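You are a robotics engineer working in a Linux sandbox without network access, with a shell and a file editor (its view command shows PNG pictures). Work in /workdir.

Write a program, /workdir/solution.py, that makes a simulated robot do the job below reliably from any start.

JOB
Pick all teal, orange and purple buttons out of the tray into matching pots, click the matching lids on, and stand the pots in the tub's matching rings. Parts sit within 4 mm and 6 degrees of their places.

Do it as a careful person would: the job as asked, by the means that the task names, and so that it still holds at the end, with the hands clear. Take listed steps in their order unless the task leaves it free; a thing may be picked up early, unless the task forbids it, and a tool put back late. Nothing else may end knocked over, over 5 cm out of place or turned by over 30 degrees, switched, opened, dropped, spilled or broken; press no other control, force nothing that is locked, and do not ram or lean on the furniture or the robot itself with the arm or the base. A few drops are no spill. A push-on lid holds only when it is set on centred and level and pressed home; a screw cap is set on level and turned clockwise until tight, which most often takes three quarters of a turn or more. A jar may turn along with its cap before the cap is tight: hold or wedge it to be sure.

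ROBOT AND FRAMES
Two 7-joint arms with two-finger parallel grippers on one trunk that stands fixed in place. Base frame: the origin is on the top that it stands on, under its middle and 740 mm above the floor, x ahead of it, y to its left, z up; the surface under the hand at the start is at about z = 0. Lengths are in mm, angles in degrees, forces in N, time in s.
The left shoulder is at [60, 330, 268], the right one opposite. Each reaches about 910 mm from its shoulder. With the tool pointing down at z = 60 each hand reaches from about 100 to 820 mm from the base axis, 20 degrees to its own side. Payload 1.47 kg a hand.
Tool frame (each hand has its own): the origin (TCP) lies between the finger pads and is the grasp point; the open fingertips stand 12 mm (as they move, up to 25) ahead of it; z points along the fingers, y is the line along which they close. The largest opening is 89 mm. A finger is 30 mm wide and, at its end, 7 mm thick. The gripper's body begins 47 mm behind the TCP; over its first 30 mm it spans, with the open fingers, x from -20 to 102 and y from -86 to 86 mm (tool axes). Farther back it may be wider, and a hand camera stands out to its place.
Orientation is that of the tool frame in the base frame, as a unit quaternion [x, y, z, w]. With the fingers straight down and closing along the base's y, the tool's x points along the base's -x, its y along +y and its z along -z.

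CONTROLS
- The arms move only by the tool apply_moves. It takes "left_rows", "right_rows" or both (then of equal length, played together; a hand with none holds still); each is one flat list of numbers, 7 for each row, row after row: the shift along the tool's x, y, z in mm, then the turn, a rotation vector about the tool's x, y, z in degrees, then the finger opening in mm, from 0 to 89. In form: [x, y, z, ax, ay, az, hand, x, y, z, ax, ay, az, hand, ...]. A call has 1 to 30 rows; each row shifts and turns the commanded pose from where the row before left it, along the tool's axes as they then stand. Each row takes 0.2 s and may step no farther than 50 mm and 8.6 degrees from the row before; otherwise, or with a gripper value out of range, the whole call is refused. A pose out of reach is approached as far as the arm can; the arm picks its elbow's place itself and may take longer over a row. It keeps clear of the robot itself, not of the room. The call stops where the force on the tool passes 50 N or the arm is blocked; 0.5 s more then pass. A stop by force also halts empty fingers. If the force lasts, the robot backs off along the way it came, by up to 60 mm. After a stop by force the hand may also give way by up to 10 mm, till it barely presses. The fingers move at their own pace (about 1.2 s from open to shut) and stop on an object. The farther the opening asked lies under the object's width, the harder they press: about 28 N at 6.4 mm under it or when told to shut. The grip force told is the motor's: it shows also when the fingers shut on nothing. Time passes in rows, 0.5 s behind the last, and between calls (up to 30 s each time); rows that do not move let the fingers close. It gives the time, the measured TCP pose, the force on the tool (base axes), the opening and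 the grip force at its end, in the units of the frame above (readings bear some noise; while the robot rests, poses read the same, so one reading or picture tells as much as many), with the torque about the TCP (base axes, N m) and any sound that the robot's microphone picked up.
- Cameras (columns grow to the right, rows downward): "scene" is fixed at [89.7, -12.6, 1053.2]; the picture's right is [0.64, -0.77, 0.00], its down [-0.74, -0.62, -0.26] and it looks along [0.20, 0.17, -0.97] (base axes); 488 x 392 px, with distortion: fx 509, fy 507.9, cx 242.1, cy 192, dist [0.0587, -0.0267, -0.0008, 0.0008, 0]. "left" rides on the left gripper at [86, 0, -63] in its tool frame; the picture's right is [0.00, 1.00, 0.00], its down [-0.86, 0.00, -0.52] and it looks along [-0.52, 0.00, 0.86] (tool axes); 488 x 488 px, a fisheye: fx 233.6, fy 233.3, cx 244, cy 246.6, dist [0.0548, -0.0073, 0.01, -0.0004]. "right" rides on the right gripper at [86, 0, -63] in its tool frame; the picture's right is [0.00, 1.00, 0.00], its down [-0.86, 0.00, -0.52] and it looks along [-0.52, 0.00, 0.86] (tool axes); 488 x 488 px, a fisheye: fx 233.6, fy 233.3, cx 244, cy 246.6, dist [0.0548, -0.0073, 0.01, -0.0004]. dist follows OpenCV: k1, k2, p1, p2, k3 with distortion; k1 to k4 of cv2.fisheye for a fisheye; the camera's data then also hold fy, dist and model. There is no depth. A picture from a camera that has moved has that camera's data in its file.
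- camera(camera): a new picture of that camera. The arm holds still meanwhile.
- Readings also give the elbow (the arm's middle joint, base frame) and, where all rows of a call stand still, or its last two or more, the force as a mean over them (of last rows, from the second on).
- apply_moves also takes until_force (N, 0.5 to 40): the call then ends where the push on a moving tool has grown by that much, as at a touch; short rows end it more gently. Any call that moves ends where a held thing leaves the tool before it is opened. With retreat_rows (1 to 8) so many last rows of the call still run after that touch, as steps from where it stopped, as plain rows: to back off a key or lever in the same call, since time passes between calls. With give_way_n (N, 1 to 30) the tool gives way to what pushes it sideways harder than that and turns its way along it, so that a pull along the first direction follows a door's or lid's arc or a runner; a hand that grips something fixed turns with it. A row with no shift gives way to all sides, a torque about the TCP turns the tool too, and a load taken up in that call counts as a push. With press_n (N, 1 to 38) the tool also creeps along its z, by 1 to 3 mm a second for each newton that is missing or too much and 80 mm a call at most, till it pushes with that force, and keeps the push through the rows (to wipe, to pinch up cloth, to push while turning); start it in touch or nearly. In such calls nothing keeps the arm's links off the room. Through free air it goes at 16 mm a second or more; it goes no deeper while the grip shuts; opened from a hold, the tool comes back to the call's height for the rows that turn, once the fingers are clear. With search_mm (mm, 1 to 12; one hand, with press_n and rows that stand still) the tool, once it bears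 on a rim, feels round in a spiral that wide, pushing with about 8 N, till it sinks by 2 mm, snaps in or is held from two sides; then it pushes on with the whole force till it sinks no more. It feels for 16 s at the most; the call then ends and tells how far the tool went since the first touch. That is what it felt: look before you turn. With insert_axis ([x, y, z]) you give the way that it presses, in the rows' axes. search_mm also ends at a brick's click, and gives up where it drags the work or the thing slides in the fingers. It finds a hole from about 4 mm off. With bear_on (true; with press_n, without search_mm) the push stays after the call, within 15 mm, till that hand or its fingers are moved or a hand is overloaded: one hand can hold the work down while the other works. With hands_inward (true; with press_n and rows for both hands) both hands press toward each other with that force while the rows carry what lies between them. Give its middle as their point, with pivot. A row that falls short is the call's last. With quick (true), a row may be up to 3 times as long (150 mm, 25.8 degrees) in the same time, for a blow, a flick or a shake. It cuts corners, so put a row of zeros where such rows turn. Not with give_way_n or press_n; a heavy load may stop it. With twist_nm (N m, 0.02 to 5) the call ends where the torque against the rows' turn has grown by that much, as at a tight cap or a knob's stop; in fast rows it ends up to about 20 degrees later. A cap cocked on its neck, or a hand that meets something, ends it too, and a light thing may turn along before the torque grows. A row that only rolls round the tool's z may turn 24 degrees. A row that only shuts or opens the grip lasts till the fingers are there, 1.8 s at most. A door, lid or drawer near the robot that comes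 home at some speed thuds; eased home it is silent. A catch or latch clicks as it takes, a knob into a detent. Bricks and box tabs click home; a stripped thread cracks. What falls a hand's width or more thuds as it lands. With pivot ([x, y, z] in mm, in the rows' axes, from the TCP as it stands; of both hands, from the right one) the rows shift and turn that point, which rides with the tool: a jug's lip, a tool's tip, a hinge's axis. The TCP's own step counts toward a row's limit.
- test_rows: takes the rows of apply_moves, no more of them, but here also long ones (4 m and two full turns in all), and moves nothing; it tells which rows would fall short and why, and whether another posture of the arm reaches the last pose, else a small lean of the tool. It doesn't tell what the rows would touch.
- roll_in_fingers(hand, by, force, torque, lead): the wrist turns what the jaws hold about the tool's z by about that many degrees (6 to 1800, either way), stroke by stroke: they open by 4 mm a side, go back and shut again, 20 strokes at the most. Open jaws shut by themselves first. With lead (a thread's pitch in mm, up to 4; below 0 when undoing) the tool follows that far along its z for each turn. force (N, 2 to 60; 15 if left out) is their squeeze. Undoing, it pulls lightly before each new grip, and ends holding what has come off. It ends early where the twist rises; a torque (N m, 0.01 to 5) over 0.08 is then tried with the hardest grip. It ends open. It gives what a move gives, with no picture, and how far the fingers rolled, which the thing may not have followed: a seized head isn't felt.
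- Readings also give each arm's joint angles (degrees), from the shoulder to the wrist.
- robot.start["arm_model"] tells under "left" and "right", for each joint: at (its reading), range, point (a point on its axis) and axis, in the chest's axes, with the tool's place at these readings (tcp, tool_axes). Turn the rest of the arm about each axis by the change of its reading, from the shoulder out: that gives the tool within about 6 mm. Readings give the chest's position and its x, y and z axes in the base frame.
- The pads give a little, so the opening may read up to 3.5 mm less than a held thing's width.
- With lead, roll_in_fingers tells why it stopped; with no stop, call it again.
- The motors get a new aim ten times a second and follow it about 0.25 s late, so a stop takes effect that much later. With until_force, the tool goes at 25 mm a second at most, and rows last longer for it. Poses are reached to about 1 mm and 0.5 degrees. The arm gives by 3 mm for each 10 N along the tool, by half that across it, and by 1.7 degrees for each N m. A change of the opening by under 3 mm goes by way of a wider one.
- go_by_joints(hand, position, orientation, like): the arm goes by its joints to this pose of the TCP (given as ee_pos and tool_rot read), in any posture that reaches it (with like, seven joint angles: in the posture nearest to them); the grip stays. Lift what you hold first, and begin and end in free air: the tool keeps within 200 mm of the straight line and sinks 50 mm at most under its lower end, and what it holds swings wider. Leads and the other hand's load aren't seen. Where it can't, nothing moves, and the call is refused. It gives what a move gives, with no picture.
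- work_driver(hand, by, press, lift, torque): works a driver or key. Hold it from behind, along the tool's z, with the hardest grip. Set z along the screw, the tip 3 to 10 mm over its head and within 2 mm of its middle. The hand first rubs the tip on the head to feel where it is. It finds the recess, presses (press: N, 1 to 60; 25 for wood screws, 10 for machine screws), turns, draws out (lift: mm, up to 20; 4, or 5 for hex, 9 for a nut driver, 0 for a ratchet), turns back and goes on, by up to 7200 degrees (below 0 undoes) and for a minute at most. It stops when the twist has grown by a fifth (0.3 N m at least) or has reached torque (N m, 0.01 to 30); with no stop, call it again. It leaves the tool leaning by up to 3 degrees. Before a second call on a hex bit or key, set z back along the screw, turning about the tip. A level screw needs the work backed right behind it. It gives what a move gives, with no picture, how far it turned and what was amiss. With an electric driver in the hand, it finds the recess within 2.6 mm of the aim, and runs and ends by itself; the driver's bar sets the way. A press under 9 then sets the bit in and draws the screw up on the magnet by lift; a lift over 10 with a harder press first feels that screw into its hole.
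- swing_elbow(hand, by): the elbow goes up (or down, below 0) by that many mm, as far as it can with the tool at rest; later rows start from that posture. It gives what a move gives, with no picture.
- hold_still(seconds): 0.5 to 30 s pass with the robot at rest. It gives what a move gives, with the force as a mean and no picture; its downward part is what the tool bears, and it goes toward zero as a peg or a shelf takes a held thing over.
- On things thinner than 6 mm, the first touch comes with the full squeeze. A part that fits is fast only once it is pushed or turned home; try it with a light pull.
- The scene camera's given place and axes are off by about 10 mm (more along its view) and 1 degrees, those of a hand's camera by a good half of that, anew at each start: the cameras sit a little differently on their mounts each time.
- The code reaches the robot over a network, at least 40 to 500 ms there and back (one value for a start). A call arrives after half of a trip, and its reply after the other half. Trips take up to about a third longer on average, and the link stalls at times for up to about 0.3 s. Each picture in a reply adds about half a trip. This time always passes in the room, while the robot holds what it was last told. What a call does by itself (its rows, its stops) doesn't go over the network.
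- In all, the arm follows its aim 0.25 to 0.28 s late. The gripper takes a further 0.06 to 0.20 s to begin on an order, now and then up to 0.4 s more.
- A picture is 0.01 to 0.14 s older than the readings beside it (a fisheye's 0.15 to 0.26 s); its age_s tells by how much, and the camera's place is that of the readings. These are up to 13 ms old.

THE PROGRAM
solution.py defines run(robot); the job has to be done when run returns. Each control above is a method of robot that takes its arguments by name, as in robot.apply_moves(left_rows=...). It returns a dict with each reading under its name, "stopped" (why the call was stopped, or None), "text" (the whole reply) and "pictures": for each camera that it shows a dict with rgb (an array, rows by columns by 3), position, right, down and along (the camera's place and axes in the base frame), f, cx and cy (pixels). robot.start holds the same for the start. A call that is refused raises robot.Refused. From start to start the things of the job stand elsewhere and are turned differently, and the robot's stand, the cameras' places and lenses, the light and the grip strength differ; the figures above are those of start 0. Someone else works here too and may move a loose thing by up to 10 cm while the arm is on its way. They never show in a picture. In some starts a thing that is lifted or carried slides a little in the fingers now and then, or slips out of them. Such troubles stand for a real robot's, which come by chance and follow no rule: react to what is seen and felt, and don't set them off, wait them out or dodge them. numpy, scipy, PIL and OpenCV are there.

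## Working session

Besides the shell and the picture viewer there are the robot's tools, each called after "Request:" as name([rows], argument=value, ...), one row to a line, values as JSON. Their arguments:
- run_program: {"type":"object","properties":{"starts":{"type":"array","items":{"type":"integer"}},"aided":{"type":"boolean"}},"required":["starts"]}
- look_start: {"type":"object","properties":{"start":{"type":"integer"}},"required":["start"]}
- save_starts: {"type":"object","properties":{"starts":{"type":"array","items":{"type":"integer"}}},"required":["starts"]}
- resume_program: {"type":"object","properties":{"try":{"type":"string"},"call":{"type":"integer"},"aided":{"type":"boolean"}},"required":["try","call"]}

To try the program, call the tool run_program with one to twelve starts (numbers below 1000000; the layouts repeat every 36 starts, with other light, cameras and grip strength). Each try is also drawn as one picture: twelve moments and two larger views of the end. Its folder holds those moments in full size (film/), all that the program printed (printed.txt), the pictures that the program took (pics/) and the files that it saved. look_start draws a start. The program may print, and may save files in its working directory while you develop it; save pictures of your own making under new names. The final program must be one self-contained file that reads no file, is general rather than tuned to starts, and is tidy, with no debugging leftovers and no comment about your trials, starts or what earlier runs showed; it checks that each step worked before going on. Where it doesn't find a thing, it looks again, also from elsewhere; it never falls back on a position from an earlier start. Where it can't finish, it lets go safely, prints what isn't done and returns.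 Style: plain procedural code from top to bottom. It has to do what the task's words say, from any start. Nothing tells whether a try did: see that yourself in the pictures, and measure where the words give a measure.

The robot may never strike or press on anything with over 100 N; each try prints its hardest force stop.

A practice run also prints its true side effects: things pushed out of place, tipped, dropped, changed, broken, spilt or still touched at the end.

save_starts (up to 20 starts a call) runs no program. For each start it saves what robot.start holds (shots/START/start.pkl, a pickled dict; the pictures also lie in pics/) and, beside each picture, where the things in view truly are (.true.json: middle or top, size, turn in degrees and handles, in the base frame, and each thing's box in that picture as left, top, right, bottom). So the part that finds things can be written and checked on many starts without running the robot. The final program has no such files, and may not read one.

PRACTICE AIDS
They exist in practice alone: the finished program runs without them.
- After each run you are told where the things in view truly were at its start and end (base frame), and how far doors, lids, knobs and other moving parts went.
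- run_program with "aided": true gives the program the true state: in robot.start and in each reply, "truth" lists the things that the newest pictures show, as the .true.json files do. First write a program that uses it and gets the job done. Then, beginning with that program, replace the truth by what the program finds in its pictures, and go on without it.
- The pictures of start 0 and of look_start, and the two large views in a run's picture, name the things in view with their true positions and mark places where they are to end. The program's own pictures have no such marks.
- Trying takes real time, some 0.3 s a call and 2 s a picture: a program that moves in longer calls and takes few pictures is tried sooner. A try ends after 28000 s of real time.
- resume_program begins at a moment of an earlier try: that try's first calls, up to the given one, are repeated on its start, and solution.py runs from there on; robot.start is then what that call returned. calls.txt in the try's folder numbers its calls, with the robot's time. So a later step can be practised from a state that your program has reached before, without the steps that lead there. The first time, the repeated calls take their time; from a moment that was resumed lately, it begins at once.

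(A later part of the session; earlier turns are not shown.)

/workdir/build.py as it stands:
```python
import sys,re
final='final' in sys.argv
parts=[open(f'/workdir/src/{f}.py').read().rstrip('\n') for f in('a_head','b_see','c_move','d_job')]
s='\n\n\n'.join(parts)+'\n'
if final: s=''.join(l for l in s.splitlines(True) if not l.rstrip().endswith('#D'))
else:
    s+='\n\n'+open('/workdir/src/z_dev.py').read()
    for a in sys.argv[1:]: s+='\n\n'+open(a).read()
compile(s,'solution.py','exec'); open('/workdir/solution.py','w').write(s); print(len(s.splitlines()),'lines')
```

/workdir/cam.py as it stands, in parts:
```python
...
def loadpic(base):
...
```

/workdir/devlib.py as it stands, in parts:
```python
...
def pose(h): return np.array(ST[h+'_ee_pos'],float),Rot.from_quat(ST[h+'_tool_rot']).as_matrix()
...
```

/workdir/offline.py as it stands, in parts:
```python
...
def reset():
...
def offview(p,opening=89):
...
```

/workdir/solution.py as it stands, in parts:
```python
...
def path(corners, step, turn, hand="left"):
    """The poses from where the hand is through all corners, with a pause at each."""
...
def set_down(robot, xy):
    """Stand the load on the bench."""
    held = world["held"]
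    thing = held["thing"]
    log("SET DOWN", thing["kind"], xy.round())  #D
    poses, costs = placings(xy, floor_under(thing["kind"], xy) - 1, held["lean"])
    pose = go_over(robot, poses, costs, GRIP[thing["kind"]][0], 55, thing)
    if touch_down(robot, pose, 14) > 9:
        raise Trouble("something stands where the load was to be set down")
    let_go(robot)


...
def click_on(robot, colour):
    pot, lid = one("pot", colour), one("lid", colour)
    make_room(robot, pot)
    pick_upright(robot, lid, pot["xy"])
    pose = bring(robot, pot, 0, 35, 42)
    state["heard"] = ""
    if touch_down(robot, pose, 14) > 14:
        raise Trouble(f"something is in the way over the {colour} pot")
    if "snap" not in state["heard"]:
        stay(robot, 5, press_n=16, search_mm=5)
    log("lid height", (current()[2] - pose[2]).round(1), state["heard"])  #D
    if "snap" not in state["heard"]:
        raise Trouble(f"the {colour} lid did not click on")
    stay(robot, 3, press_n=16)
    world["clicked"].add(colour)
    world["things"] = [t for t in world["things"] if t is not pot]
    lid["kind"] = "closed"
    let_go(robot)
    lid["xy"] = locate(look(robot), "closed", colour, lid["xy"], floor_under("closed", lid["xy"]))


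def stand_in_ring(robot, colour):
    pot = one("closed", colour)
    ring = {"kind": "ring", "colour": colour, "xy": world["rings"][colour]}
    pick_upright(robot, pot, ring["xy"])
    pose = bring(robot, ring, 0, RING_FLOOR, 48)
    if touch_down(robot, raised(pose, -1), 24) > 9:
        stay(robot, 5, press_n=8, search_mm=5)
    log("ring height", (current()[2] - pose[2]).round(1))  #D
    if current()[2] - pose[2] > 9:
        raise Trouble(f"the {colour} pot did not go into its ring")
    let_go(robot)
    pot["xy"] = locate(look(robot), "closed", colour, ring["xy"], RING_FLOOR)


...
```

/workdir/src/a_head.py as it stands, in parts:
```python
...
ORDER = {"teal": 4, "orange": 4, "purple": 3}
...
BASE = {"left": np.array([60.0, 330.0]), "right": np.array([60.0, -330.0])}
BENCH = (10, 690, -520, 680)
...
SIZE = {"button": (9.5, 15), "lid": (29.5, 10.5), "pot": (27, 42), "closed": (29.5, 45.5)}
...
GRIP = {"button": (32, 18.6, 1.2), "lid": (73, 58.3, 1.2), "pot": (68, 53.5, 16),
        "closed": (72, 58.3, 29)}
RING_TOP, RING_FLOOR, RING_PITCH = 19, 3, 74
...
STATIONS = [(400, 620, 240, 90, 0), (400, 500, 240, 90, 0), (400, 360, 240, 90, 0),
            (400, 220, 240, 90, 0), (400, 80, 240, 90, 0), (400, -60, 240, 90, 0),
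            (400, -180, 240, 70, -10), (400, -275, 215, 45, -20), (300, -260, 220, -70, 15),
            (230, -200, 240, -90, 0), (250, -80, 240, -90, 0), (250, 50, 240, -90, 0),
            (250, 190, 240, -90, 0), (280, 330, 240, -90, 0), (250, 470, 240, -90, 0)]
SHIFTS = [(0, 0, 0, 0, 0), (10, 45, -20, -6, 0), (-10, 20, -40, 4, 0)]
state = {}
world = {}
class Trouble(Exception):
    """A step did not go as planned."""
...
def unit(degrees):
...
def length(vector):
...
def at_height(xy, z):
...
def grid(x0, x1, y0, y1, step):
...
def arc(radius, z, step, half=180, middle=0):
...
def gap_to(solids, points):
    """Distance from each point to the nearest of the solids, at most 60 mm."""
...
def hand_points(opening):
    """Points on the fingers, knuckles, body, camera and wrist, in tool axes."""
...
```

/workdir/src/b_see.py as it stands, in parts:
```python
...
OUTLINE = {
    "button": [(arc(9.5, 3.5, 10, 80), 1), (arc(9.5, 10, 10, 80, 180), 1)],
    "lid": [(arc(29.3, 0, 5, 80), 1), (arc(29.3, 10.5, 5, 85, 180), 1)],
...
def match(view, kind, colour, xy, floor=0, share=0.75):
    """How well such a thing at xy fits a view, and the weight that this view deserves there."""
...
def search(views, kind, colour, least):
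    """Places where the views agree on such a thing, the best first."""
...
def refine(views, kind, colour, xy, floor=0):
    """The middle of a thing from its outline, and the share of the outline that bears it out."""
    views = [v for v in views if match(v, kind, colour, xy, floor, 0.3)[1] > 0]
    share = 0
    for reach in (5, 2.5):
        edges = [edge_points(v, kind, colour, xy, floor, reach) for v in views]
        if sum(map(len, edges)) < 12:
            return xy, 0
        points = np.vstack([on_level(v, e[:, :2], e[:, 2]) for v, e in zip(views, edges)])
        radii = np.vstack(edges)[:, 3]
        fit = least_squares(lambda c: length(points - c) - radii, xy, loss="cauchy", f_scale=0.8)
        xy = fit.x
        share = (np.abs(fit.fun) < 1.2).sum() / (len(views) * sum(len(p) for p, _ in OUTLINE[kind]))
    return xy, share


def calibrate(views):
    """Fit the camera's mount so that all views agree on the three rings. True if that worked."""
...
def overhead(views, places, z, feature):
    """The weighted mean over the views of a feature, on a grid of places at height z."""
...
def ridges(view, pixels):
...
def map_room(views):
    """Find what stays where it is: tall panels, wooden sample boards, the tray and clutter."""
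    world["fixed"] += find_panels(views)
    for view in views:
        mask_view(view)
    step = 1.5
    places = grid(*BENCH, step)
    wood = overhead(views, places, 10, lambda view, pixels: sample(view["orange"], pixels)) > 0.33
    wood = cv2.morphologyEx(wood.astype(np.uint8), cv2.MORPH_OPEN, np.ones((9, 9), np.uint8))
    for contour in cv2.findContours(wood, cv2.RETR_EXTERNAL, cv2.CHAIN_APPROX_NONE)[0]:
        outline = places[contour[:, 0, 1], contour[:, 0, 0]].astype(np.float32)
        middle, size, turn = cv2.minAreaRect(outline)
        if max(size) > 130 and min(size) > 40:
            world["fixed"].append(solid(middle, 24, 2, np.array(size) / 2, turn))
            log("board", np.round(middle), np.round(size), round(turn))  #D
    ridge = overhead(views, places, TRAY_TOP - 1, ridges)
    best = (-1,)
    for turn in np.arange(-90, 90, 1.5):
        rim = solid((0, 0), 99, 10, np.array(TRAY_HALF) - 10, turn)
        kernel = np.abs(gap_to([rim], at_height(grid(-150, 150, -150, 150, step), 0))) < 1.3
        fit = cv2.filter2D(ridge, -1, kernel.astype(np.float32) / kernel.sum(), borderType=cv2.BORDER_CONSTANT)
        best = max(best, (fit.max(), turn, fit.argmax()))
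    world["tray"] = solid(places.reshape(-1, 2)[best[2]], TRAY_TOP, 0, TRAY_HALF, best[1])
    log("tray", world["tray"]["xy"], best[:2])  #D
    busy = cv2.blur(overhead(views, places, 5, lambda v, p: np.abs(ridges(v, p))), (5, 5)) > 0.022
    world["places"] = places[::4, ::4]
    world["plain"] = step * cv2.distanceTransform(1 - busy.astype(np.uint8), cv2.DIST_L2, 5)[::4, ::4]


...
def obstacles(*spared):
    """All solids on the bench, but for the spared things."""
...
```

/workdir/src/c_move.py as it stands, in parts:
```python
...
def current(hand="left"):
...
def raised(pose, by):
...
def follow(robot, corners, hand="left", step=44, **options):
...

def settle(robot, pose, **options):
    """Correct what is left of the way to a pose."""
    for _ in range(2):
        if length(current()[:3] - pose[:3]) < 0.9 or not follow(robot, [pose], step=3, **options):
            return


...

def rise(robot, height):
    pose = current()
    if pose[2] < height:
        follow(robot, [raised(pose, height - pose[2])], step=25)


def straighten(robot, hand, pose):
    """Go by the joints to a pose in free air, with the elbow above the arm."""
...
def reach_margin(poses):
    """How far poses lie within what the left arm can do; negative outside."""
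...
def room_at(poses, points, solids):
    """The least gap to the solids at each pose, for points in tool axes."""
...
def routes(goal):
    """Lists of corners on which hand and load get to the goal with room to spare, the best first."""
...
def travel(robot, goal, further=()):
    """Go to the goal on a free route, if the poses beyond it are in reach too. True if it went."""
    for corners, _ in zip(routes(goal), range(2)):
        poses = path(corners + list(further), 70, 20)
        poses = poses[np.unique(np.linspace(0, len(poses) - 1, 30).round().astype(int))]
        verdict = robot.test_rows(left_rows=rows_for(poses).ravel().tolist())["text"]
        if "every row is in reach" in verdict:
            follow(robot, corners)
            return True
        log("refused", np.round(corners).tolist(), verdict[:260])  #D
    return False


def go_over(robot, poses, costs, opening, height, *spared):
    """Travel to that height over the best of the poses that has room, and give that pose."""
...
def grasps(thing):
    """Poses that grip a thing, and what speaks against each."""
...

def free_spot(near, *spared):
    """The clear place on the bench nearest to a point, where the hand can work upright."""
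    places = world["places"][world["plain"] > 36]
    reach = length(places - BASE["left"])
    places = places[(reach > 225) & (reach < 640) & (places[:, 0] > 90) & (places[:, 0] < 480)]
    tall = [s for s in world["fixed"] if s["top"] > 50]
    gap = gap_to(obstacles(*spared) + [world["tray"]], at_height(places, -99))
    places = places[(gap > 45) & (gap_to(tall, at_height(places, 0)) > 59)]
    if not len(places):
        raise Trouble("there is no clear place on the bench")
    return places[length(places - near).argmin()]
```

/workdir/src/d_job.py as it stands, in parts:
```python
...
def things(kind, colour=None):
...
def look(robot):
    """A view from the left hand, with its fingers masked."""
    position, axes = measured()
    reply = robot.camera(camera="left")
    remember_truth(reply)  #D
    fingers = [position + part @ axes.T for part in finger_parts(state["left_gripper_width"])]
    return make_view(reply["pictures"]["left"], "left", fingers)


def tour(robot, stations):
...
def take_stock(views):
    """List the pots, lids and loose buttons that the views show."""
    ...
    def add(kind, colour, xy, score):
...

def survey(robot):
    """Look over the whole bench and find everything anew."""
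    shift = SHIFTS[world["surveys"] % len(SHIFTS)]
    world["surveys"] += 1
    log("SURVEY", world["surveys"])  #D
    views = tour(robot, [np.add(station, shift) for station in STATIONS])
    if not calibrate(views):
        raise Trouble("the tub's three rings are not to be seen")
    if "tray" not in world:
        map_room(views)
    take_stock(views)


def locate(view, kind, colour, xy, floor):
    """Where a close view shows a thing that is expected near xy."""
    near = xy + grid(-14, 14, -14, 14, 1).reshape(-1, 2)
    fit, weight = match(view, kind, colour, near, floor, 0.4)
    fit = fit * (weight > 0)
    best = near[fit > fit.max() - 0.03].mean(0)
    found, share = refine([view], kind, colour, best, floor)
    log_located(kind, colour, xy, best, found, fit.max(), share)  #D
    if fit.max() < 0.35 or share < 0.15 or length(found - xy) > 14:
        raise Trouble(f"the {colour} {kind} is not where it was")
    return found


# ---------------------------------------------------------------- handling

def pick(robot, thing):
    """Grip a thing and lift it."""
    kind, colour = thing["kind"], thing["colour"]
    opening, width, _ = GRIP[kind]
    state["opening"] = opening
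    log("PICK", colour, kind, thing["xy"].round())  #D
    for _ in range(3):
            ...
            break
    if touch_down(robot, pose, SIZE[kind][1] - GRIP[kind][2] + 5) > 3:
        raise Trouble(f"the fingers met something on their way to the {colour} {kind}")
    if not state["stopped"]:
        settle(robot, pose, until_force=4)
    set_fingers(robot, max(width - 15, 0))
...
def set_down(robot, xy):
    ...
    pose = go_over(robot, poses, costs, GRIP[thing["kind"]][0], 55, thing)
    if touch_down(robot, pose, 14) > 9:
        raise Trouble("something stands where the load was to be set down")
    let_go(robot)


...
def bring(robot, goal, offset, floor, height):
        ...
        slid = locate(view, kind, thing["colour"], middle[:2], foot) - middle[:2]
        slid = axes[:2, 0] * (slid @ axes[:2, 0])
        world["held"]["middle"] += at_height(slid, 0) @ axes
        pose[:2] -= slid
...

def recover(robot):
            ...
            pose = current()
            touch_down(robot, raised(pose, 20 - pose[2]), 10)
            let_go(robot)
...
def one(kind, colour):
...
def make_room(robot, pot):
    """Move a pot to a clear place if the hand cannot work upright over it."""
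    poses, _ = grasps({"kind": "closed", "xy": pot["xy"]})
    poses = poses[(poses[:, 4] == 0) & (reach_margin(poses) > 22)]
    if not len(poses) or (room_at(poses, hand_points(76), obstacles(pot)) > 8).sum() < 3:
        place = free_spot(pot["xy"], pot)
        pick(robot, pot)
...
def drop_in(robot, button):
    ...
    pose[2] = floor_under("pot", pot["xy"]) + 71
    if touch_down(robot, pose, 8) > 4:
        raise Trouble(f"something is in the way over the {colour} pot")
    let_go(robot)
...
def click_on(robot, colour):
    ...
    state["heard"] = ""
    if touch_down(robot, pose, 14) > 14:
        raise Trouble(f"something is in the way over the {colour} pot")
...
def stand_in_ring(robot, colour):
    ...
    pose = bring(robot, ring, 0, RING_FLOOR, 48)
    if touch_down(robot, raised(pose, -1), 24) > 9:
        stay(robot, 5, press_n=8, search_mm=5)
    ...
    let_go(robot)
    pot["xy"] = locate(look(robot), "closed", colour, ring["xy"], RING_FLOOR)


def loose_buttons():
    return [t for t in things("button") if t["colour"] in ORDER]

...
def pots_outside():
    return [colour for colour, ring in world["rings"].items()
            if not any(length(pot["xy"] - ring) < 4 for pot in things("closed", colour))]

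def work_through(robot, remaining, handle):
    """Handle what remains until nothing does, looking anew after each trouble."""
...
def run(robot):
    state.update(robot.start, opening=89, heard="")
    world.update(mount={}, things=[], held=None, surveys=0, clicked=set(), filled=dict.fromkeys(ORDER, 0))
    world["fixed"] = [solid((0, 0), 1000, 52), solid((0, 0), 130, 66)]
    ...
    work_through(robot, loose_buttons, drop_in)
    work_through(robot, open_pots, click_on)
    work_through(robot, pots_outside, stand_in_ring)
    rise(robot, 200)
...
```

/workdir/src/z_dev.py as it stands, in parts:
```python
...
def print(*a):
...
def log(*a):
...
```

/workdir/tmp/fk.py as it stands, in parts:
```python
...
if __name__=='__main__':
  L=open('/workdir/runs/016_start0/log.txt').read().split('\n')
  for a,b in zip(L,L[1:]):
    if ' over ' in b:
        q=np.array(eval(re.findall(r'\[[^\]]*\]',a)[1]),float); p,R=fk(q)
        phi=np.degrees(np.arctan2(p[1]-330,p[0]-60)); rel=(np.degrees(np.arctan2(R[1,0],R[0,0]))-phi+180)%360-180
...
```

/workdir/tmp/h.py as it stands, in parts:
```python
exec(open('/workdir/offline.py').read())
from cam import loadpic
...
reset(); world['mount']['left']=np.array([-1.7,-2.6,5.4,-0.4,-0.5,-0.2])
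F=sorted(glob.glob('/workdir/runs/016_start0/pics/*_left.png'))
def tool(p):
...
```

View /workdir/tmp/m2.png

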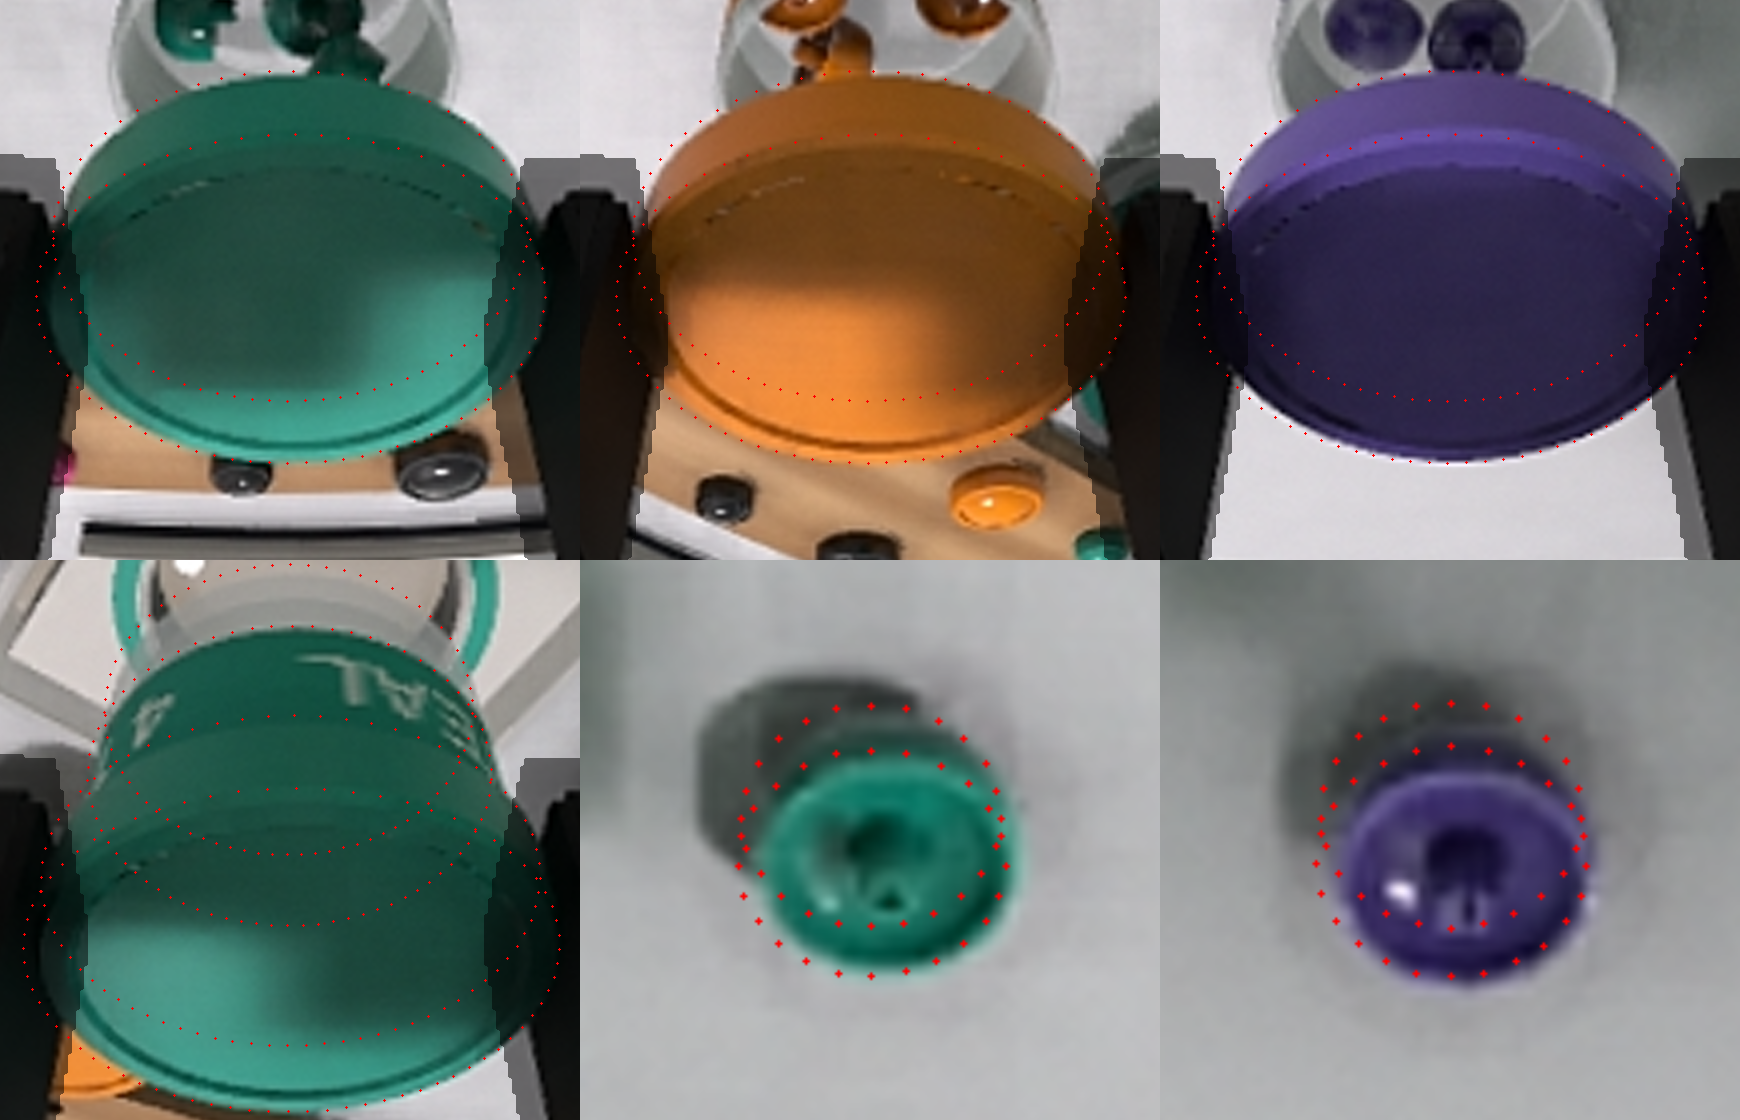

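```bash
cd /workdir && cat > ed.py <<'E'
def sub(f,*pairs):
    p=f'/workdir/src/{f}.py'; s=open(p).read()
    for a,b in zip(pairs[::2],pairs[1::2]):
        assert s.count(a)==1,(s.count(a),a)
        s=s.replace(a,b)
    open(p,'w').write(s)
def between(f,a,b,new):
    p=f'/workdir/src/{f}.py'; s=open(p).read(); i=s.index(a); j=s.index(b,i) if b else len(s)
    open(p,'w').write(s[:i]+new+s[j:])
E
python3 - <<'E'
from ed import *
sub('b_see','[(arc(9.5, 3.5, 10, 80), 1),','[(arc(9.3, 5.5, 10, 80), 1),','(arc(9.5, 10, 10, 80, 180), 1)]','(arc(9.3, 10, 10, 80, 180), 1)]',
'''    busy = cv2.blur(overhead(views, places, 5, lambda v, p: np.abs(ridges(v, p))), (5, 5)) > 0.022
    world["places"] = places[::4, ::4]
    world["plain"] = step * cv2.distanceTransform(1 - busy.astype(np.uint8), cv2.DIST_L2, 5)[::4, ::4]
''','''

def map_plain(views):
    """Note the places where the bench is bare, once the loose things are gone."""
    places = grid(*BENCH, 1.5)
    busy = cv2.blur(overhead(views, places, 5, lambda v, p: np.abs(ridges(v, p))), (5, 5)) > 0.022
    for thing in world["things"]:
        busy &= length(places - thing["xy"]) > SIZE[thing["kind"]][0] + 22
    clear = 1.5 * cv2.distanceTransform(1 - busy.astype(np.uint8), cv2.DIST_L2, 5)
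    world["plain"] = places[::4, ::4][clear[::4, ::4] > 34]
''','tall panels, wooden sample boards, the tray and clutter.','tall panels, wooden sample boards and the tray.')
between('c_move','def settle(','def rise(','''def settle(robot, pose, within):
    """Correct what is left of the way to a pose. False if the hand touched something."""
    for _ in range(2):
        if length(current()[:3] - pose[:3]) > within and not follow(robot, [pose], step=3, until_force=4):
            return False
    return True


def touch_down(robot, pose, slow, within):
    """Go down to a pose, the last part slowly, ending at a touch. Gives the height left."""
    if follow(robot, [raised(pose, slow)], step=10, until_force=4) and settle(robot, raised(pose, slow), within):
        follow(robot, [pose], step=2.5, until_force=3)
    return current()[2] - pose[2]


''')
sub('c_move','''    for corners, _ in zip(routes(goal), range(2)):
''','''    here = current()[None]
    if not world["held"] and abs(state["left_joint angles"][2]) > 22 and reach_margin(here) > 12:
        if room_at(here, hand_points(state["opening"]), obstacles()) > 22:
            straighten(robot, "left", here[0])
    for corners, _ in zip(routes(goal), range(2)):
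''')
between('c_move','def free_spot(',None,'''def workable(xy, *spared):
    """Whether the upright hand can work on a pot at xy from several sides."""
    poses = np.array([[*xy, 24, heading, 0] for heading in range(0, 360, 15)], float)
    roomy = room_at(raised(poses, 26), hand_points(76), obstacles(*spared)) > 8
    return (roomy & (reach_margin(poses) > 22)).sum() >= 3


def free_spot(near, *spared):
    """The bare and workable place that is nearest to a point."""
    places = world["plain"]
    reach = length(places - BASE["left"])
    places = places[(reach > 215) & (reach < 640) & (places[:, 0] > 90) & (places[:, 0] < 480)]
    places = places[gap_to(obstacles(*spared) + [world["tray"]], at_height(places, -99)) > 44]
    for xy in places[np.argsort(length(places - near))][:600:4]:
        if workable(xy, *spared):
            return xy
    raise Trouble("there is no clear place on the bench")
''')
between('d_job','def survey(','# ---------------------------------------------------------------- handling','''def follow_rings(views):
    """Find the empty rings anew; those that hold a pot have moved along with them."""
    moves = {}
    for colour, old in world["rings"].items():
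        for xy, _ in search(views, "ring", colour, 0.75)[:colour not in world["stood"]]:
            moves[colour] = refine(views, "ring", colour, xy)[0] - old
    for colour in ORDER if moves else ():
        world["rings"][colour] = world["rings"][colour] + moves.get(colour, np.mean([*moves.values()], 0))


def survey(robot):
    """Look over the whole bench and find everything anew."""
    for _ in SHIFTS:
        shift = SHIFTS[world["surveys"] % len(SHIFTS)]
        world["surveys"] += 1
        log("SURVEY", world["surveys"])  #D
        views = tour(robot, [np.add(station, shift) for station in STATIONS])
        if "rings" in world:
            follow_rings(views)
            take_stock(views)
            return
        if calibrate(views):
            map_room(views)
            take_stock(views)
            map_plain(views)
            return
    raise Trouble("the tub's three rings are not to be seen")


def locate(view, kind, colour, xy, floor):
    """Where a close view shows a thing that is expected near xy."""
    near = xy + grid(-14, 14, -14, 14, 1).reshape(-1, 2)
    fit, weight = match(view, kind, colour, near, floor, 0.4)
    fit = fit * (weight > 0)
    best = near[fit > fit.max() - 0.03].mean(0)
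    found, share = max((refine([view], kind, colour, seed, floor) for seed in (xy, best)), key=lambda f: f[1])
    log_located(kind, colour, xy, best, found, fit.max(), share)  #D
    if fit.max() < (0.6 if kind == "button" else 0.35) or share < 0.2 or length(found - xy) > 14:
        raise Trouble(f"the {colour} {kind} is not where it was")
    return found


''')
sub('d_job','''    if touch_down(robot, pose, SIZE[kind][1] - GRIP[kind][2] + 5) > 3:''','''    if touch_down(robot, pose, SIZE[kind][1] - tips + 5, 2.5) > 3:''',
'opening, width, _ = GRIP[kind]','opening, width, tips = GRIP[kind]',
'settle(robot, pose, until_force=4)','settle(robot, pose, 2)',
'touch_down(robot, pose, 14) > 9','touch_down(robot, pose, 14, 4) > 9',
'''        slid = axes[:2, 0] * (slid @ axes[:2, 0])
''','',
'raised(pose, 20 - pose[2]), 10)','raised(pose, 20 - pose[2]), 10, 9)',
'''    poses, _ = grasps({"kind": "closed", "xy": pot["xy"]})
    poses = poses[(poses[:, 4] == 0) & (reach_margin(poses) > 22)]
    if not len(poses) or (room_at(poses, hand_points(76), obstacles(pot)) > 8).sum() < 3:
''','''    if not workable(pot["xy"], pot):
''',
'''    if touch_down(robot, pose, 8) > 4:
''','''    if not follow(robot, [pose], step=5, until_force=3) or not settle(robot, pose, 3):
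''',
'touch_down(robot, pose, 14) > 14','touch_down(robot, pose, 12, 1) > 14',
'raised(pose, -1), 24) > 9','raised(pose, -1), 23, 1) > 9',
'''    pot["xy"] = locate(look(robot), "closed", colour, ring["xy"], RING_FLOOR)
''','''    pot["xy"] = locate(look(robot), "closed", colour, ring["xy"], RING_FLOOR)
    if length(pot["xy"] - ring["xy"]) > 4:
        raise Trouble(f"the {colour} pot does not sit in its ring")
    world["stood"].add(colour)
''',
'''            if not any(length(pot["xy"] - ring) < 4 for pot in things("closed", colour))]''','''            if colour not in world["stood"] or length(one("closed", colour)["xy"] - ring) > 20]''',
'clicked=set(), ','clicked=set(), stood=set(), ',
'''    work_through(robot, open_pots, click_on)
''','''    for pot in things("pot"): top_look(robot, pot)  #D
    work_through(robot, open_pots, click_on)
''')
open('/workdir/src/z_dev.py','a').write('''def top_look(robot, pot):
    poses = np.array([[*(pot["xy"] - 75 * unit(h)), 110, h, 0] for h in range(0, 360, 15)], float)
    go_over(robot, poses, np.zeros(24), 89, 0); look(robot); log("TOP", world["npic"], pot["colour"], pot["xy"].tolist(), world["mount"]["left"].tolist())
''')
E
python3 build.py && cat > tmp/h2.py <<'E'
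import os; os.chdir('/workdir/tmp')
exec(open('/workdir/offline.py').read())
from cam import loadpic
s=open('/workdir/src/d_job.py').read(); exec(s[s.index('def locate'):s.index('# ---------------------------------------------------------------- handling')])
def log_located(kind,colour,xy,best,found,fit,share): print(kind,colour,((best-xy)@R[:2,:2]).round(1),((found-xy)@R[:2,:2]).round(1),'%.2f %.2f'%(fit,share))
reset(); world['mount']['left']=np.array([-1.7,-2.6,5.4,-0.4,-0.5,-0.2])
F=sorted(glob.glob('/workdir/runs/016_start0/pics/*_left.png'))
def tool(p):
    A=np.array([p['right'],p['down'],p['along']]).T; c,s=0.8548,0.519
    R=A@np.array([[0,-c,-s],[1,0,0],[0,-s,c]]).T; return p['position']-R@[86,0,-63],R
for i,col,kind in((63,'teal','lid'),(66,'orange','lid'),(69,'purple','lid'),(72,'teal','pot'),(75,'orange','pot'),(78,'purple','pot')):
    p=loadpic(F[i][:-4]); p['hand']='left'; v=offview(p,58); t,R=tool(p); f=t+R@[0,0,22.6 if kind=='lid' else 50]
    for d in(0,4,-4): locate(v,kind,col,f[:2]+d*R[:2,0],f[2])
world['mount']['left']=np.array([-2.3,-2.1,5.4,-0.3,-0.4,-0.2])
for i,col,xy in((16,'teal',(284,-91)),(19,'teal',(527,433)),(25,'teal',(182,132)),(41,'purple',(161,-53)),(44,'purple',(175,272))):
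    p=loadpic(F[i][:-4]); p['hand']='left'; v=offview(p,32); t,R=tool(p); locate(v,'button',col,np.array(xy,float),0)
E
python3 tmp/h2.py | paste - - -
```

```text
1164 lines
lid teal [ 3.8 -3. ] [0.1 1.1] 1.00 0.54	lid teal [-0.2 -3. ] [-3.9  1.3] 1.00 0.56	lid teal [ 7.9 -3. ] [4.1 1.1] 1.00 0.54
lid orange [4.1 2. ] [-0.4  0.8] 0.75 0.59	lid orange [0.2 1.6] [-2.1  3.7] 0.75 0.35	lid orange [8.4 2. ] [3.6 0.8] 0.75 0.56
lid purple [ 3.8 -1.9] [0.8 0.8] 1.00 0.66	lid purple [-0.2 -1.9] [-3.2  0.8] 1.00 0.66	lid purple [ 7.8 -1.9] [4.8 0.9] 1.00 0.66
pot teal [-0.8  1.3] [-0.6  0.7] 0.52 0.50	pot teal [-4.8  1. ] [-4.6  0.7] 0.52 0.50	pot teal [3.2 1.1] [3.4 0.7] 0.52 0.50
pot orange [-0.6  0.8] [-0.2  0.6] 0.53 0.50	pot orange [-4.6  0.8] [-4.2  0.6] 0.53 0.50	pot orange [3.4 0.8] [3.8 0.6] 0.53 0.50
pot purple [-0.3  0.6] [-0.3  0.6] 0.53 0.50	pot purple [-4.6  0.9] [-4.3  0.6] 0.53 0.50	pot purple [3.7 0.7] [3.7 0.6] 0.53 0.50
button teal [-1.1  0.8] [-0.2  0.7] 1.00 1.00	button teal [-1.4  0.9] [-0.2  0.5] 1.00 0.94	button teal [-0.9 -0.6] [-0.3 -0.4] 1.00 1.00
button purple [-2.2  0.6] [-1.1  0.4] 1.00 1.00	button purple [-1.1 -0.7] [ 0.  -0.6] 1.00 1.00	
```

```bash
cd /workdir && sed -i 's/for reach in (5, 2.5):/for reach in (5, 4, 2.5):/' src/b_see.py && python3 build.py && cat > summ.py <<'E'
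import sys,glob,re,os,numpy as np
for d in sorted(glob.glob(f'/workdir/runs/{sys.argv[1]}_start*'),key=lambda d:int(d.split('start')[1])):
    L=open(d+'/log.txt').read().split('\n'); print('==',d.split('/')[-1],'real %.0f s'%(os.path.getmtime(d+'/log.txt')-os.path.getmtime(d+'/solution.py')))
    print('  ',' | '.join(re.sub(r'^\d+ ','',l) for l in L if re.match(r'\d+ (panel|calib)',l)))
    print('   lids',[l.split()[3]+('s' if 'snap' in l else '-') for l in L if 'lid height' in l],'rings',[l.split()[3] for l in L if 'ring height' in l],'searches',sum('search_mm' in l for l in L),'refused',sum(' refused ' in l for l in L),'setdown',sum('SET DOWN' in l for l in L),'surveys',sum('SURVEY' in l for l in L))
    J=np.array([eval(re.findall(r'\[[^\]]*\]',l.split(' w ')[1])[0]) for l in L if '   . l' in l][3:]); print('   |j| max',np.abs(J).max(0),'room min',min([float(l.split('room ')[1].split()[0]) for l in L if ' over [' in l] or [0]))
    E={}
    for l in L:
        m=re.search(r'locate pic \d+ \w+ (\w+) fit ([\d.]+) share ([\d.]+).* found \[([^\]]*)\]',l)
        if m: E.setdefault(m[1],[]).append([float(m[2]),float(m[3]),np.hypot(*map(float,m[4].split()))])
    print('  ',' '.join('%s %.2f/%.2f/%.1f'%(k,*np.min(v,0)[:2],np.max(v,0)[2]) for k,v in E.items()))
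    t=0
    for l in L:
        if l[:1].isdigit(): t=l.split()[0]
        if l.startswith('PRINT'): print('  ',t,l[6:200])
        if 'heard' in l and '   . ' in l and 'snap' not in l: print('  ',t,re.findall(r"heard[^']*",l))
E
```

```text
1164 lines
```

Request:
run_program(starts=[2,16,26,7], aided=true)

```text
start 2: the program ran to its end; ended at 591 s after 406 calls; force stops 0; side effects: none; picture: runs/017_start2/film.png
truly, at the start (base frame, mm): order tub middle [455.0, -97.0, 12.0], turned -92.0 degrees; teal button pot middle [354.0, 93.0, 21.0], turned 5.0 degrees; teal coat button middle [160.0, -91.0, 7.0], turned -80.0 degrees; teal coat button middle [420.0, -371.0, 7.0], turned 150.0 degrees; teal coat button middle [164.0, -3.0, 7.0], turned -111.0 degrees; teal coat button middle [373.0, -297.0, 7.0], turned -94.0 degrees; orange button pot middle [458.0, 139.0, 21.0], turned -16.0 degrees; orange coat button middle [278.0, 58.0, 7.0], turned -132.0 degrees; orange coat button middle [306.0, -302.0, 7.0], turned 174.0 degrees; orange coat button middle [344.0, -256.0, 7.0], turned -122.0 degrees; orange coat button middle [284.0, -257.0, 7.0], turned -71.0 degrees; purple button pot middle [263.0, 137.0, 21.0], turned 84.0 degrees; purple coat button middle [132.0, 82.0, 7.0], turned -30.0 degrees; purple coat button middle [229.0, -71.0, 11.0], turned 17.0 degrees; purple coat button middle [201.0, 135.0, 7.0], turned 63.0 degrees; teal snap lid middle [202.0, -343.0, 5.0], turned -87.0 degrees
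truly, at the end (base frame, mm): order tub middle [455.0, -97.0, 12.0], turned -92.0 degrees; teal button pot middle [457.0, -24.0, 24.0], turned 5.0 degrees; orange button pot middle [455.0, -98.0, 24.0], turned -32.0 degrees; purple button pot middle [452.0, -172.0, 24.0], turned 69.0 degrees; teal snap lid middle [457.0, -24.0, 43.0], turned 4.0 degrees; orange snap lid middle [455.0, -98.0, 43.0], turned 42.0 degrees; purple snap lid middle [452.0, -172.0, 43.0], turned -95.0 degrees; leaflet middle [629.0, -127.0, 133.0], turned -90.0 degrees; pink coat button middle [289.0, -125.0, 11.0], turned 90.0 degrees; black coat button middle [332.0, -36.0, 11.0], turned 90.0 degrees; black coat button middle [288.0, -81.0, 11.0], turned 90.0 degrees; picking tray middle [290.0, -80.0, 8.0], turned -90.0 degrees; pink coat button middle [248.0, 7.0, 11.0], turned 90.0 degrees; small orange button middle [373.0, 216.0, 14.0], turned 90.0 degrees
Done {'teal': 4, 'orange': 4, 'purple': 3} 590.9

start 16: the program crashed; ended at 879 s after 751 calls; force stops 0; side effects: none; picture: runs/017_start16/film.png
truly, at the start (base frame, mm): order tub middle [445.0, 120.0, 12.0], turned -90.0 degrees; teal button pot middle [374.0, 305.0, 21.0], turned -93.0 degrees; teal coat button middle [315.0, 14.0, 11.0], turned 20.0 degrees; teal coat button middle [141.0, 106.0, 7.0], turned 112.0 degrees; teal coat button middle [372.0, -55.0, 7.0], turned -114.0 degrees; teal coat button middle [442.0, 280.0, 7.0], turned 97.0 degrees; orange button pot middle [475.0, 347.0, 21.0], turned -86.0 degrees; orange coat button middle [248.0, -45.0, 7.0], turned 12.0 degrees; orange coat button middle [123.0, 13.0, 7.0], turned -108.0 degrees; orange coat button middle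 [157.0, 153.0, 7.0], turned -94.0 degrees; orange coat button middle [148.0, 57.0, 7.0], turned -72.0 degrees; purple button pot middle [291.0, 330.0, 21.0], turned -64.0 degrees; purple coat button middle [157.0, 273.0, 7.0], turned -111.0 degrees; purple coat button middle [149.0, 319.0, 7.0], turned -124.0 degrees; purple coat button middle [340.0, 112.0, 11.0], turned 75.0 degrees; teal snap lid middle [286.0, -157.0, 5.0], turned -62.0 degrees
truly, at the end (base frame, mm): order tub middle [445.0, 120.0, 12.0], turned -90.0 degrees; teal button pot middle [374.0, 304.0, 21.0], turned -94.0 degrees; teal coat button middle [359.0, 300.0, 10.0], turned 16.0 degrees; teal coat button middle [374.0, 290.0, 12.0], turned 42.0 degrees; teal coat button middle [366.0, 317.0, 10.0], turned -84.0 degrees; teal coat button middle [389.0, 302.0, 10.0], turned -122.0 degrees; orange button pot middle [475.0, 347.0, 21.0], turned -86.0 degrees; orange coat button middle [489.0, 355.0, 10.0], turned 112.0 degrees; orange coat button middle [462.0, 345.0, 12.0], turned 160.0 degrees; orange coat button middle [493.0, 349.0, 26.0], turned -108.0 degrees; orange coat button middle [489.0, 337.0, 13.0], turned 153.0 degrees; purple button pot middle [291.0, 330.0, 21.0], turned -64.0 degrees; purple coat button middle [283.0, 322.0, 13.0], turned 32.0 degrees; purple coat button middle [149.0, 319.0, 7.0], turned -124.0 degrees; purple coat button middle [301.0, 335.0, 10.0], turned 120.0 degrees; teal snap lid middle [286.0, -157.0, 5.0], turned -62.0 degrees
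Looking again: the fingers met something on their way to the orange button
Looking again: the fingers met something on their way to the purple button
Looking again: there is no free way for the hand
Looking again: there is no free way for the hand
Looking again: there is no free way for the hand
Looking again: there is no free way for the hand
Looking again: there is no free way for the hand
Looking again: there is no free way for the hand
Looking again: there is no free way for the hand
Looking again: there is no free way for the hand
Traceback (most recent call last):
  File "solution.py", line 1119, in run
    work_through(robot, loose_buttons, drop_in)
    ~~~~~~~~~~~~^^^^^^^^^^^^^^^^^^^^^^^^^^^^^^^
  File "solution.py", line 1102, in work_through
    handle(robot, remaining()[troubles % len(remaining())])
    ~~~~~~^^^^^^^^^^^^^^^^^^^^^^^^^^^^^^^^^^^^^^^^^^^^^^^^^
  File "solution.py", line 1035, in drop_in
    pick(robot, button)
    ~~~~^^^^^^^^^^^^^^^
  File "solution.py", line 915, in pick
    pose = go_over(robot, *grasps(thing), opening, 70, thing)
  File "solution.py", line 755, in go_over
    raise Trouble("there is no free way for the hand")
<run_path>.Trouble: there is no free way for the hand

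start 26: the program crashed; ended at 943 s after 697 calls; force stops 1, the hardest at 50 N; side effects: shade sample was pushed out of place; picture: runs/017_start26/film.png
truly, at the start (base frame, mm): order tub middle [445.0, 120.0, 12.0], turned -90.0 degrees; teal button pot middle [369.0, 341.0, 21.0], turned -85.0 degrees; teal coat button middle [478.0, -46.0, 7.0], turned 46.0 degrees; teal coat button middle [229.0, 278.0, 7.0], turned -7.0 degrees; teal coat button middle [96.0, 135.0, 7.0], turned 79.0 degrees; teal coat button middle [374.0, -64.0, 7.0], turned -121.0 degrees; orange button pot middle [541.0, 289.0, 21.0], turned 99.0 degrees; orange coat button middle [336.0, 40.0, 11.0], turned -74.0 degrees; orange coat button middle [218.0, 329.0, 7.0], turned -89.0 degrees; orange coat button middle [373.0, -149.0, 7.0], turned 116.0 degrees; orange coat button middle [153.0, 324.0, 7.0], turned -166.0 degrees; purple button pot middle [288.0, 312.0, 21.0], turned -92.0 degrees; purple coat button middle [200.0, 157.0, 7.0], turned 12.0 degrees; purple coat button middle [191.0, -52.0, 7.0], turned -83.0 degrees; purple coat button middle [236.0, -119.0, 7.0], turned -26.0 degrees; teal snap lid middle [285.0, -58.0, 5.0], turned 89.0 degrees
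truly, at the end (base frame, mm): order tub middle [445.0, 120.0, 12.0], turned -90.0 degrees; teal coat button middle [478.0, -48.0, 7.0], turned 46.0 degrees; teal coat button middle [96.0, 135.0, 7.0], turned 79.0 degrees; teal coat button middle [372.0, -63.0, 7.0], turned -139.0 degrees; orange button pot middle [481.0, 297.0, 21.0], turned 83.0 degrees; orange coat button middle [153.0, 324.0, 7.0], turned -166.0 degrees; purple button pot middle [287.0, 312.0, 21.0], turned -92.0 degrees; purple coat button middle [275.0, 304.0, 10.0], turned 69.0 degrees; purple coat button middle [300.0, 317.0, 10.0], turned -9.0 degrees; purple coat button middle [298.0, 300.0, 12.0], turned 18.0 degrees; teal snap lid middle [285.0, -58.0, 5.0], turned 89.0 degrees; orange snap lid middle [307.0, -169.0, 5.0], turned 167.0 degrees; purple snap lid middle [466.0, -146.0, 5.0], turned -58.0 degrees; pink coat button middle [278.0, 372.0, 53.0], turned 135.0 degrees; medium teal button middle [261.0, 474.0, 14.0], turned 90.0 degrees; small teal button middle [261.0, 416.0, 14.0], turned 90.0 degrees
Looking again: the teal pot is not where it was
Looking again: the teal pot is not where it was
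Looking again: the teal pot is not where it was
Looking again: there is no free way for the hand
Looking again: the purple pot is not where it was
Looking again: the arm was stopped: stopped in row 12 (left hand): the force on the tool passed its limit at 50 N (the readings are from after the stop); the commanded pose is now the measured one
Looking again: the teal pot is not to be seen
Looking again: the orange pot is not to be seen
Looking again: the teal pot is not to be seen
Looking again: the teal pot is not to be seen
Traceback (most recent call last):
  File "solution.py", line 1119, in run
    work_through(robot, loose_buttons, drop_in)
    ~~~~~~~~~~~~^^^^^^^^^^^^^^^^^^^^^^^^^^^^^^^
  File "solution.py", line 1102, in work_through
    handle(robot, remaining()[troubles % len(remaining())])
    ~~~~~~^^^^^^^^^^^^^^^^^^^^^^^^^^^^^^^^^^^^^^^^^^^^^^^^^
  File "solution.py", line 1033, in drop_in
    pot = one("pot", colour)
  File "solution.py", line 1019, in one
    raise Trouble(f"the {colour} {kind} is not to be seen")
<run_path>.Trouble: the teal pot is not to be seen

start 7: the program crashed; ended at 851 s after 693 calls; force stops 0; side effects: none; picture: runs/017_start7/film.png
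truly, at the start (base frame, mm): order tub middle [457.0, 36.0, 12.0], turned -91.0 degrees; teal button pot middle [370.0, 210.0, 21.0], turned -90.0 degrees; teal coat button middle [273.0, 213.0, 7.0], turned 120.0 degrees; teal coat button middle [136.0, 197.0, 7.0], turned 136.0 degrees; teal coat button middle [167.0, -85.0, 7.0], turned 112.0 degrees; teal coat button middle [345.0, 123.0, 11.0], turned 11.0 degrees; orange button pot middle [461.0, 211.0, 21.0], turned -93.0 degrees; orange coat button middle [249.0, 253.0, 7.0], turned 105.0 degrees; orange coat button middle [347.0, -5.0, 11.0], turned -178.0 degrees; orange coat button middle [172.0, 18.0, 7.0], turned -5.0 degrees; orange coat button middle [487.0, 303.0, 7.0], turned -23.0 degrees; purple button pot middle [555.0, 313.0, 21.0], turned 86.0 degrees; purple coat button middle [119.0, -52.0, 7.0], turned -145.0 degrees; purple coat button middle [302.0, 166.0, 7.0], turned 46.0 degrees; purple coat button middle [187.0, 195.0, 7.0], turned -120.0 degrees; teal snap lid middle [225.0, -177.0, 5.0], turned 100.0 degrees
truly, at the end (base frame, mm): order tub middle [457.0, 36.0, 12.0], turned -91.0 degrees; teal button pot middle [370.0, 210.0, 21.0], turned -90.0 degrees; teal coat button middle [385.0, 206.0, 12.0], turned 60.0 degrees; teal coat button middle [364.0, 223.0, 10.0], turned -162.0 degrees; teal coat button middle [358.0, 204.0, 10.0], turned -93.0 degrees; teal coat button middle [346.0, 122.0, 11.0], turned 11.0 degrees; orange button pot middle [460.0, 211.0, 21.0], turned -93.0 degrees; orange coat button middle [471.0, 222.0, 13.0], turned -8.0 degrees; orange coat button middle [475.0, 205.0, 10.0], turned 3.0 degrees; orange coat button middle [447.0, 217.0, 10.0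], turned 80.0 degrees; purple button pot middle [555.0, 313.0, 21.0], turned 86.0 degrees; purple coat button middle [554.0, 328.0, 13.0], turned -106.0 degrees; purple coat button middle [570.0, 319.0, 10.0], turned -44.0 degrees; teal snap lid middle [225.0, -177.0, 5.0], turned 100.0 degrees; orange snap lid middle [368.0, -196.0, 5.0], turned 111.0 degrees; purple snap lid middle [462.0, -204.0, 5.0], turned -147.0 degrees
Looking again: there is no free way for the hand
Looking again: the fingers met something on their way to the teal button
Looking again: the fingers met something on their way to the orange button
Looking again: there is no free way for the hand
Looking again: the fingers met something on their way to the teal button
Looking again: the fingers met something on their way to the teal button
Looking again: the fingers met something on their way to the teal button
Looking again: there is no free way for the hand
Looking again: there is no free way for the hand
Looking again: there is no free way for the hand
Traceback (most recent call last):
  File "solution.py", line 1119, in run
    work_through(robot, loose_buttons, drop_in)
    ~~~~~~~~~~~~^^^^^^^^^^^^^^^^^^^^^^^^^^^^^^^
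  File "solution.py", line 1102, in work_through
    handle(robot, remaining()[troubles % len(remaining())])
    ~~~~~~^^^^^^^^^^^^^^^^^^^^^^^^^^^^^^^^^^^^^^^^^^^^^^^^^
  File "solution.py", line 1035, in drop_in
    pick(robot, button)
    ~~~~^^^^^^^^^^^^^^^
  File "solution.py", line 915, in pick
    pose = go_over(robot, *grasps(thing), opening, 70, thing)
  File "solution.py", line 755, in go_over
    raise Trouble("there is no free way for the hand")
<run_path>.Trouble: there is no free way for the hand
```

```bash
cd /workdir && python3 summ.py 017
```

```text
== 017_start2 real 476 s
   calibrate left [ 3.7  4.7 -1.5 -0.3  0.1 -0.2] misfit 0.12 21 | panel 618 turn 0 slope 0.58 foot 528 -350 97 | panel 197 turn 0 slope 0.58 foot 469 327 573
   lids ['0.1s', '0.2s', '-0.1s'] rings ['0.2', '0.2', '0.3'] searches 3 refused 4 setdown 1 surveys 2
   |j| max [ 71  63  47 178  30  85 159] room min 4.7
   button 0.90/0.59/2.3 pot 0.49/0.50/1.5 lid 1.00/0.46/1.5 closed 0.93/0.97/1.2 ring 0.53/0.37/0.9
   591 Done {'teal': 4, 'orange': 4, 'purple': 3} 590.9
== 017_start7 real 699 s
   calibrate left [ 1.  -1.7  4.6  0.3  0.3  0.1] misfit 0.13 21 | panel 573 turn 0 slope 0.58 foot 520 -219 218 | panel 28 turn -2 slope 0.58 foot 449 466 636
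   lids [] rings [] searches 0 refused 0 setdown 0 surveys 10
   |j| max [117  77  99 181  77  86 144] room min 0.8
   button 0.97/0.62/1.5 pot 0.75/0.93/1.1
   122 Looking again: there is no free way for the hand
   192 Looking again: the fingers met something on their way to the teal button
   322 Looking again: the fingers met something on their way to the orange button
   452 Looking again: there is no free way for the hand
   518 Looking again: the fingers met something on their way to the teal button
   605 Looking again: the fingers met something on their way to the teal button
   668 Looking again: the fingers met something on their way to the teal button
   717 Looking again: there is no free way for the hand
   772 Looking again: there is no free way for the hand
   849 Looking again: there is no free way for the hand
== 017_start16 real 739 s
   calibrate left [ 1.1 -4.   4.   0.2  0.3  0.3] misfit 0.15 22 | panel 789 turn -2 slope 0.58 foot 512 -116 329
   lids [] rings [] searches 0 refused 64 setdown 0 surveys 10
   |j| max [111  72  90 181  77  86 144] room min 6.1
   button 0.81/0.44/2.6 pot 0.57/0.86/1.9
   256 Looking again: the fingers met something on their way to the orange button
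   348 Looking again: the fingers met something on their way to the purple button
   410 Looking again: there is no free way for the hand
   524 Looking again: there is no free way for the hand
   587 Looking again: there is no free way for the hand
   650 Looking again: there is no free way for the hand
   702 Looking again: there is no free way for the hand
   758 Looking again: there is no free way for the hand
   820 Looking again: there is no free way for the hand
   872 Looking again: there is no free way for the hand
== 017_start26 real 729 s
   calibrate left [-2.7 -0.5  4.4  0.7 -0.5 -0.9] misfit 0.16 22 | panel 733 turn 0 slope 0.58 foot 523 -198 247
   lids [] rings [] searches 0 refused 8 setdown 4 surveys 10
   |j| max [ 77  90  84 181  84  91 144] room min 3.6
   button 0.91/0.59/1.9 pot 0.20/0.47/1.2
   99 Looking again: the teal pot is not where it was
   194 Looking again: the teal pot is not where it was
   292 Looking again: the teal pot is not where it was
   495 Looking again: there is no free way for the hand
   636 Looking again: the purple pot is not where it was
   702 Looking again: the arm was stopped: stopped in row 12 (left hand): the force on the tool passed its limit at 50 N (the readings are from after the stop); the commanded pose is now the measured o
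   764 Looking again: the teal pot is not to be seen
   821 Looking again: the orange pot is not to be seen
   882 Looking again: the teal pot is not to be seen
   942 Looking again: the teal pot is not to be seen
```

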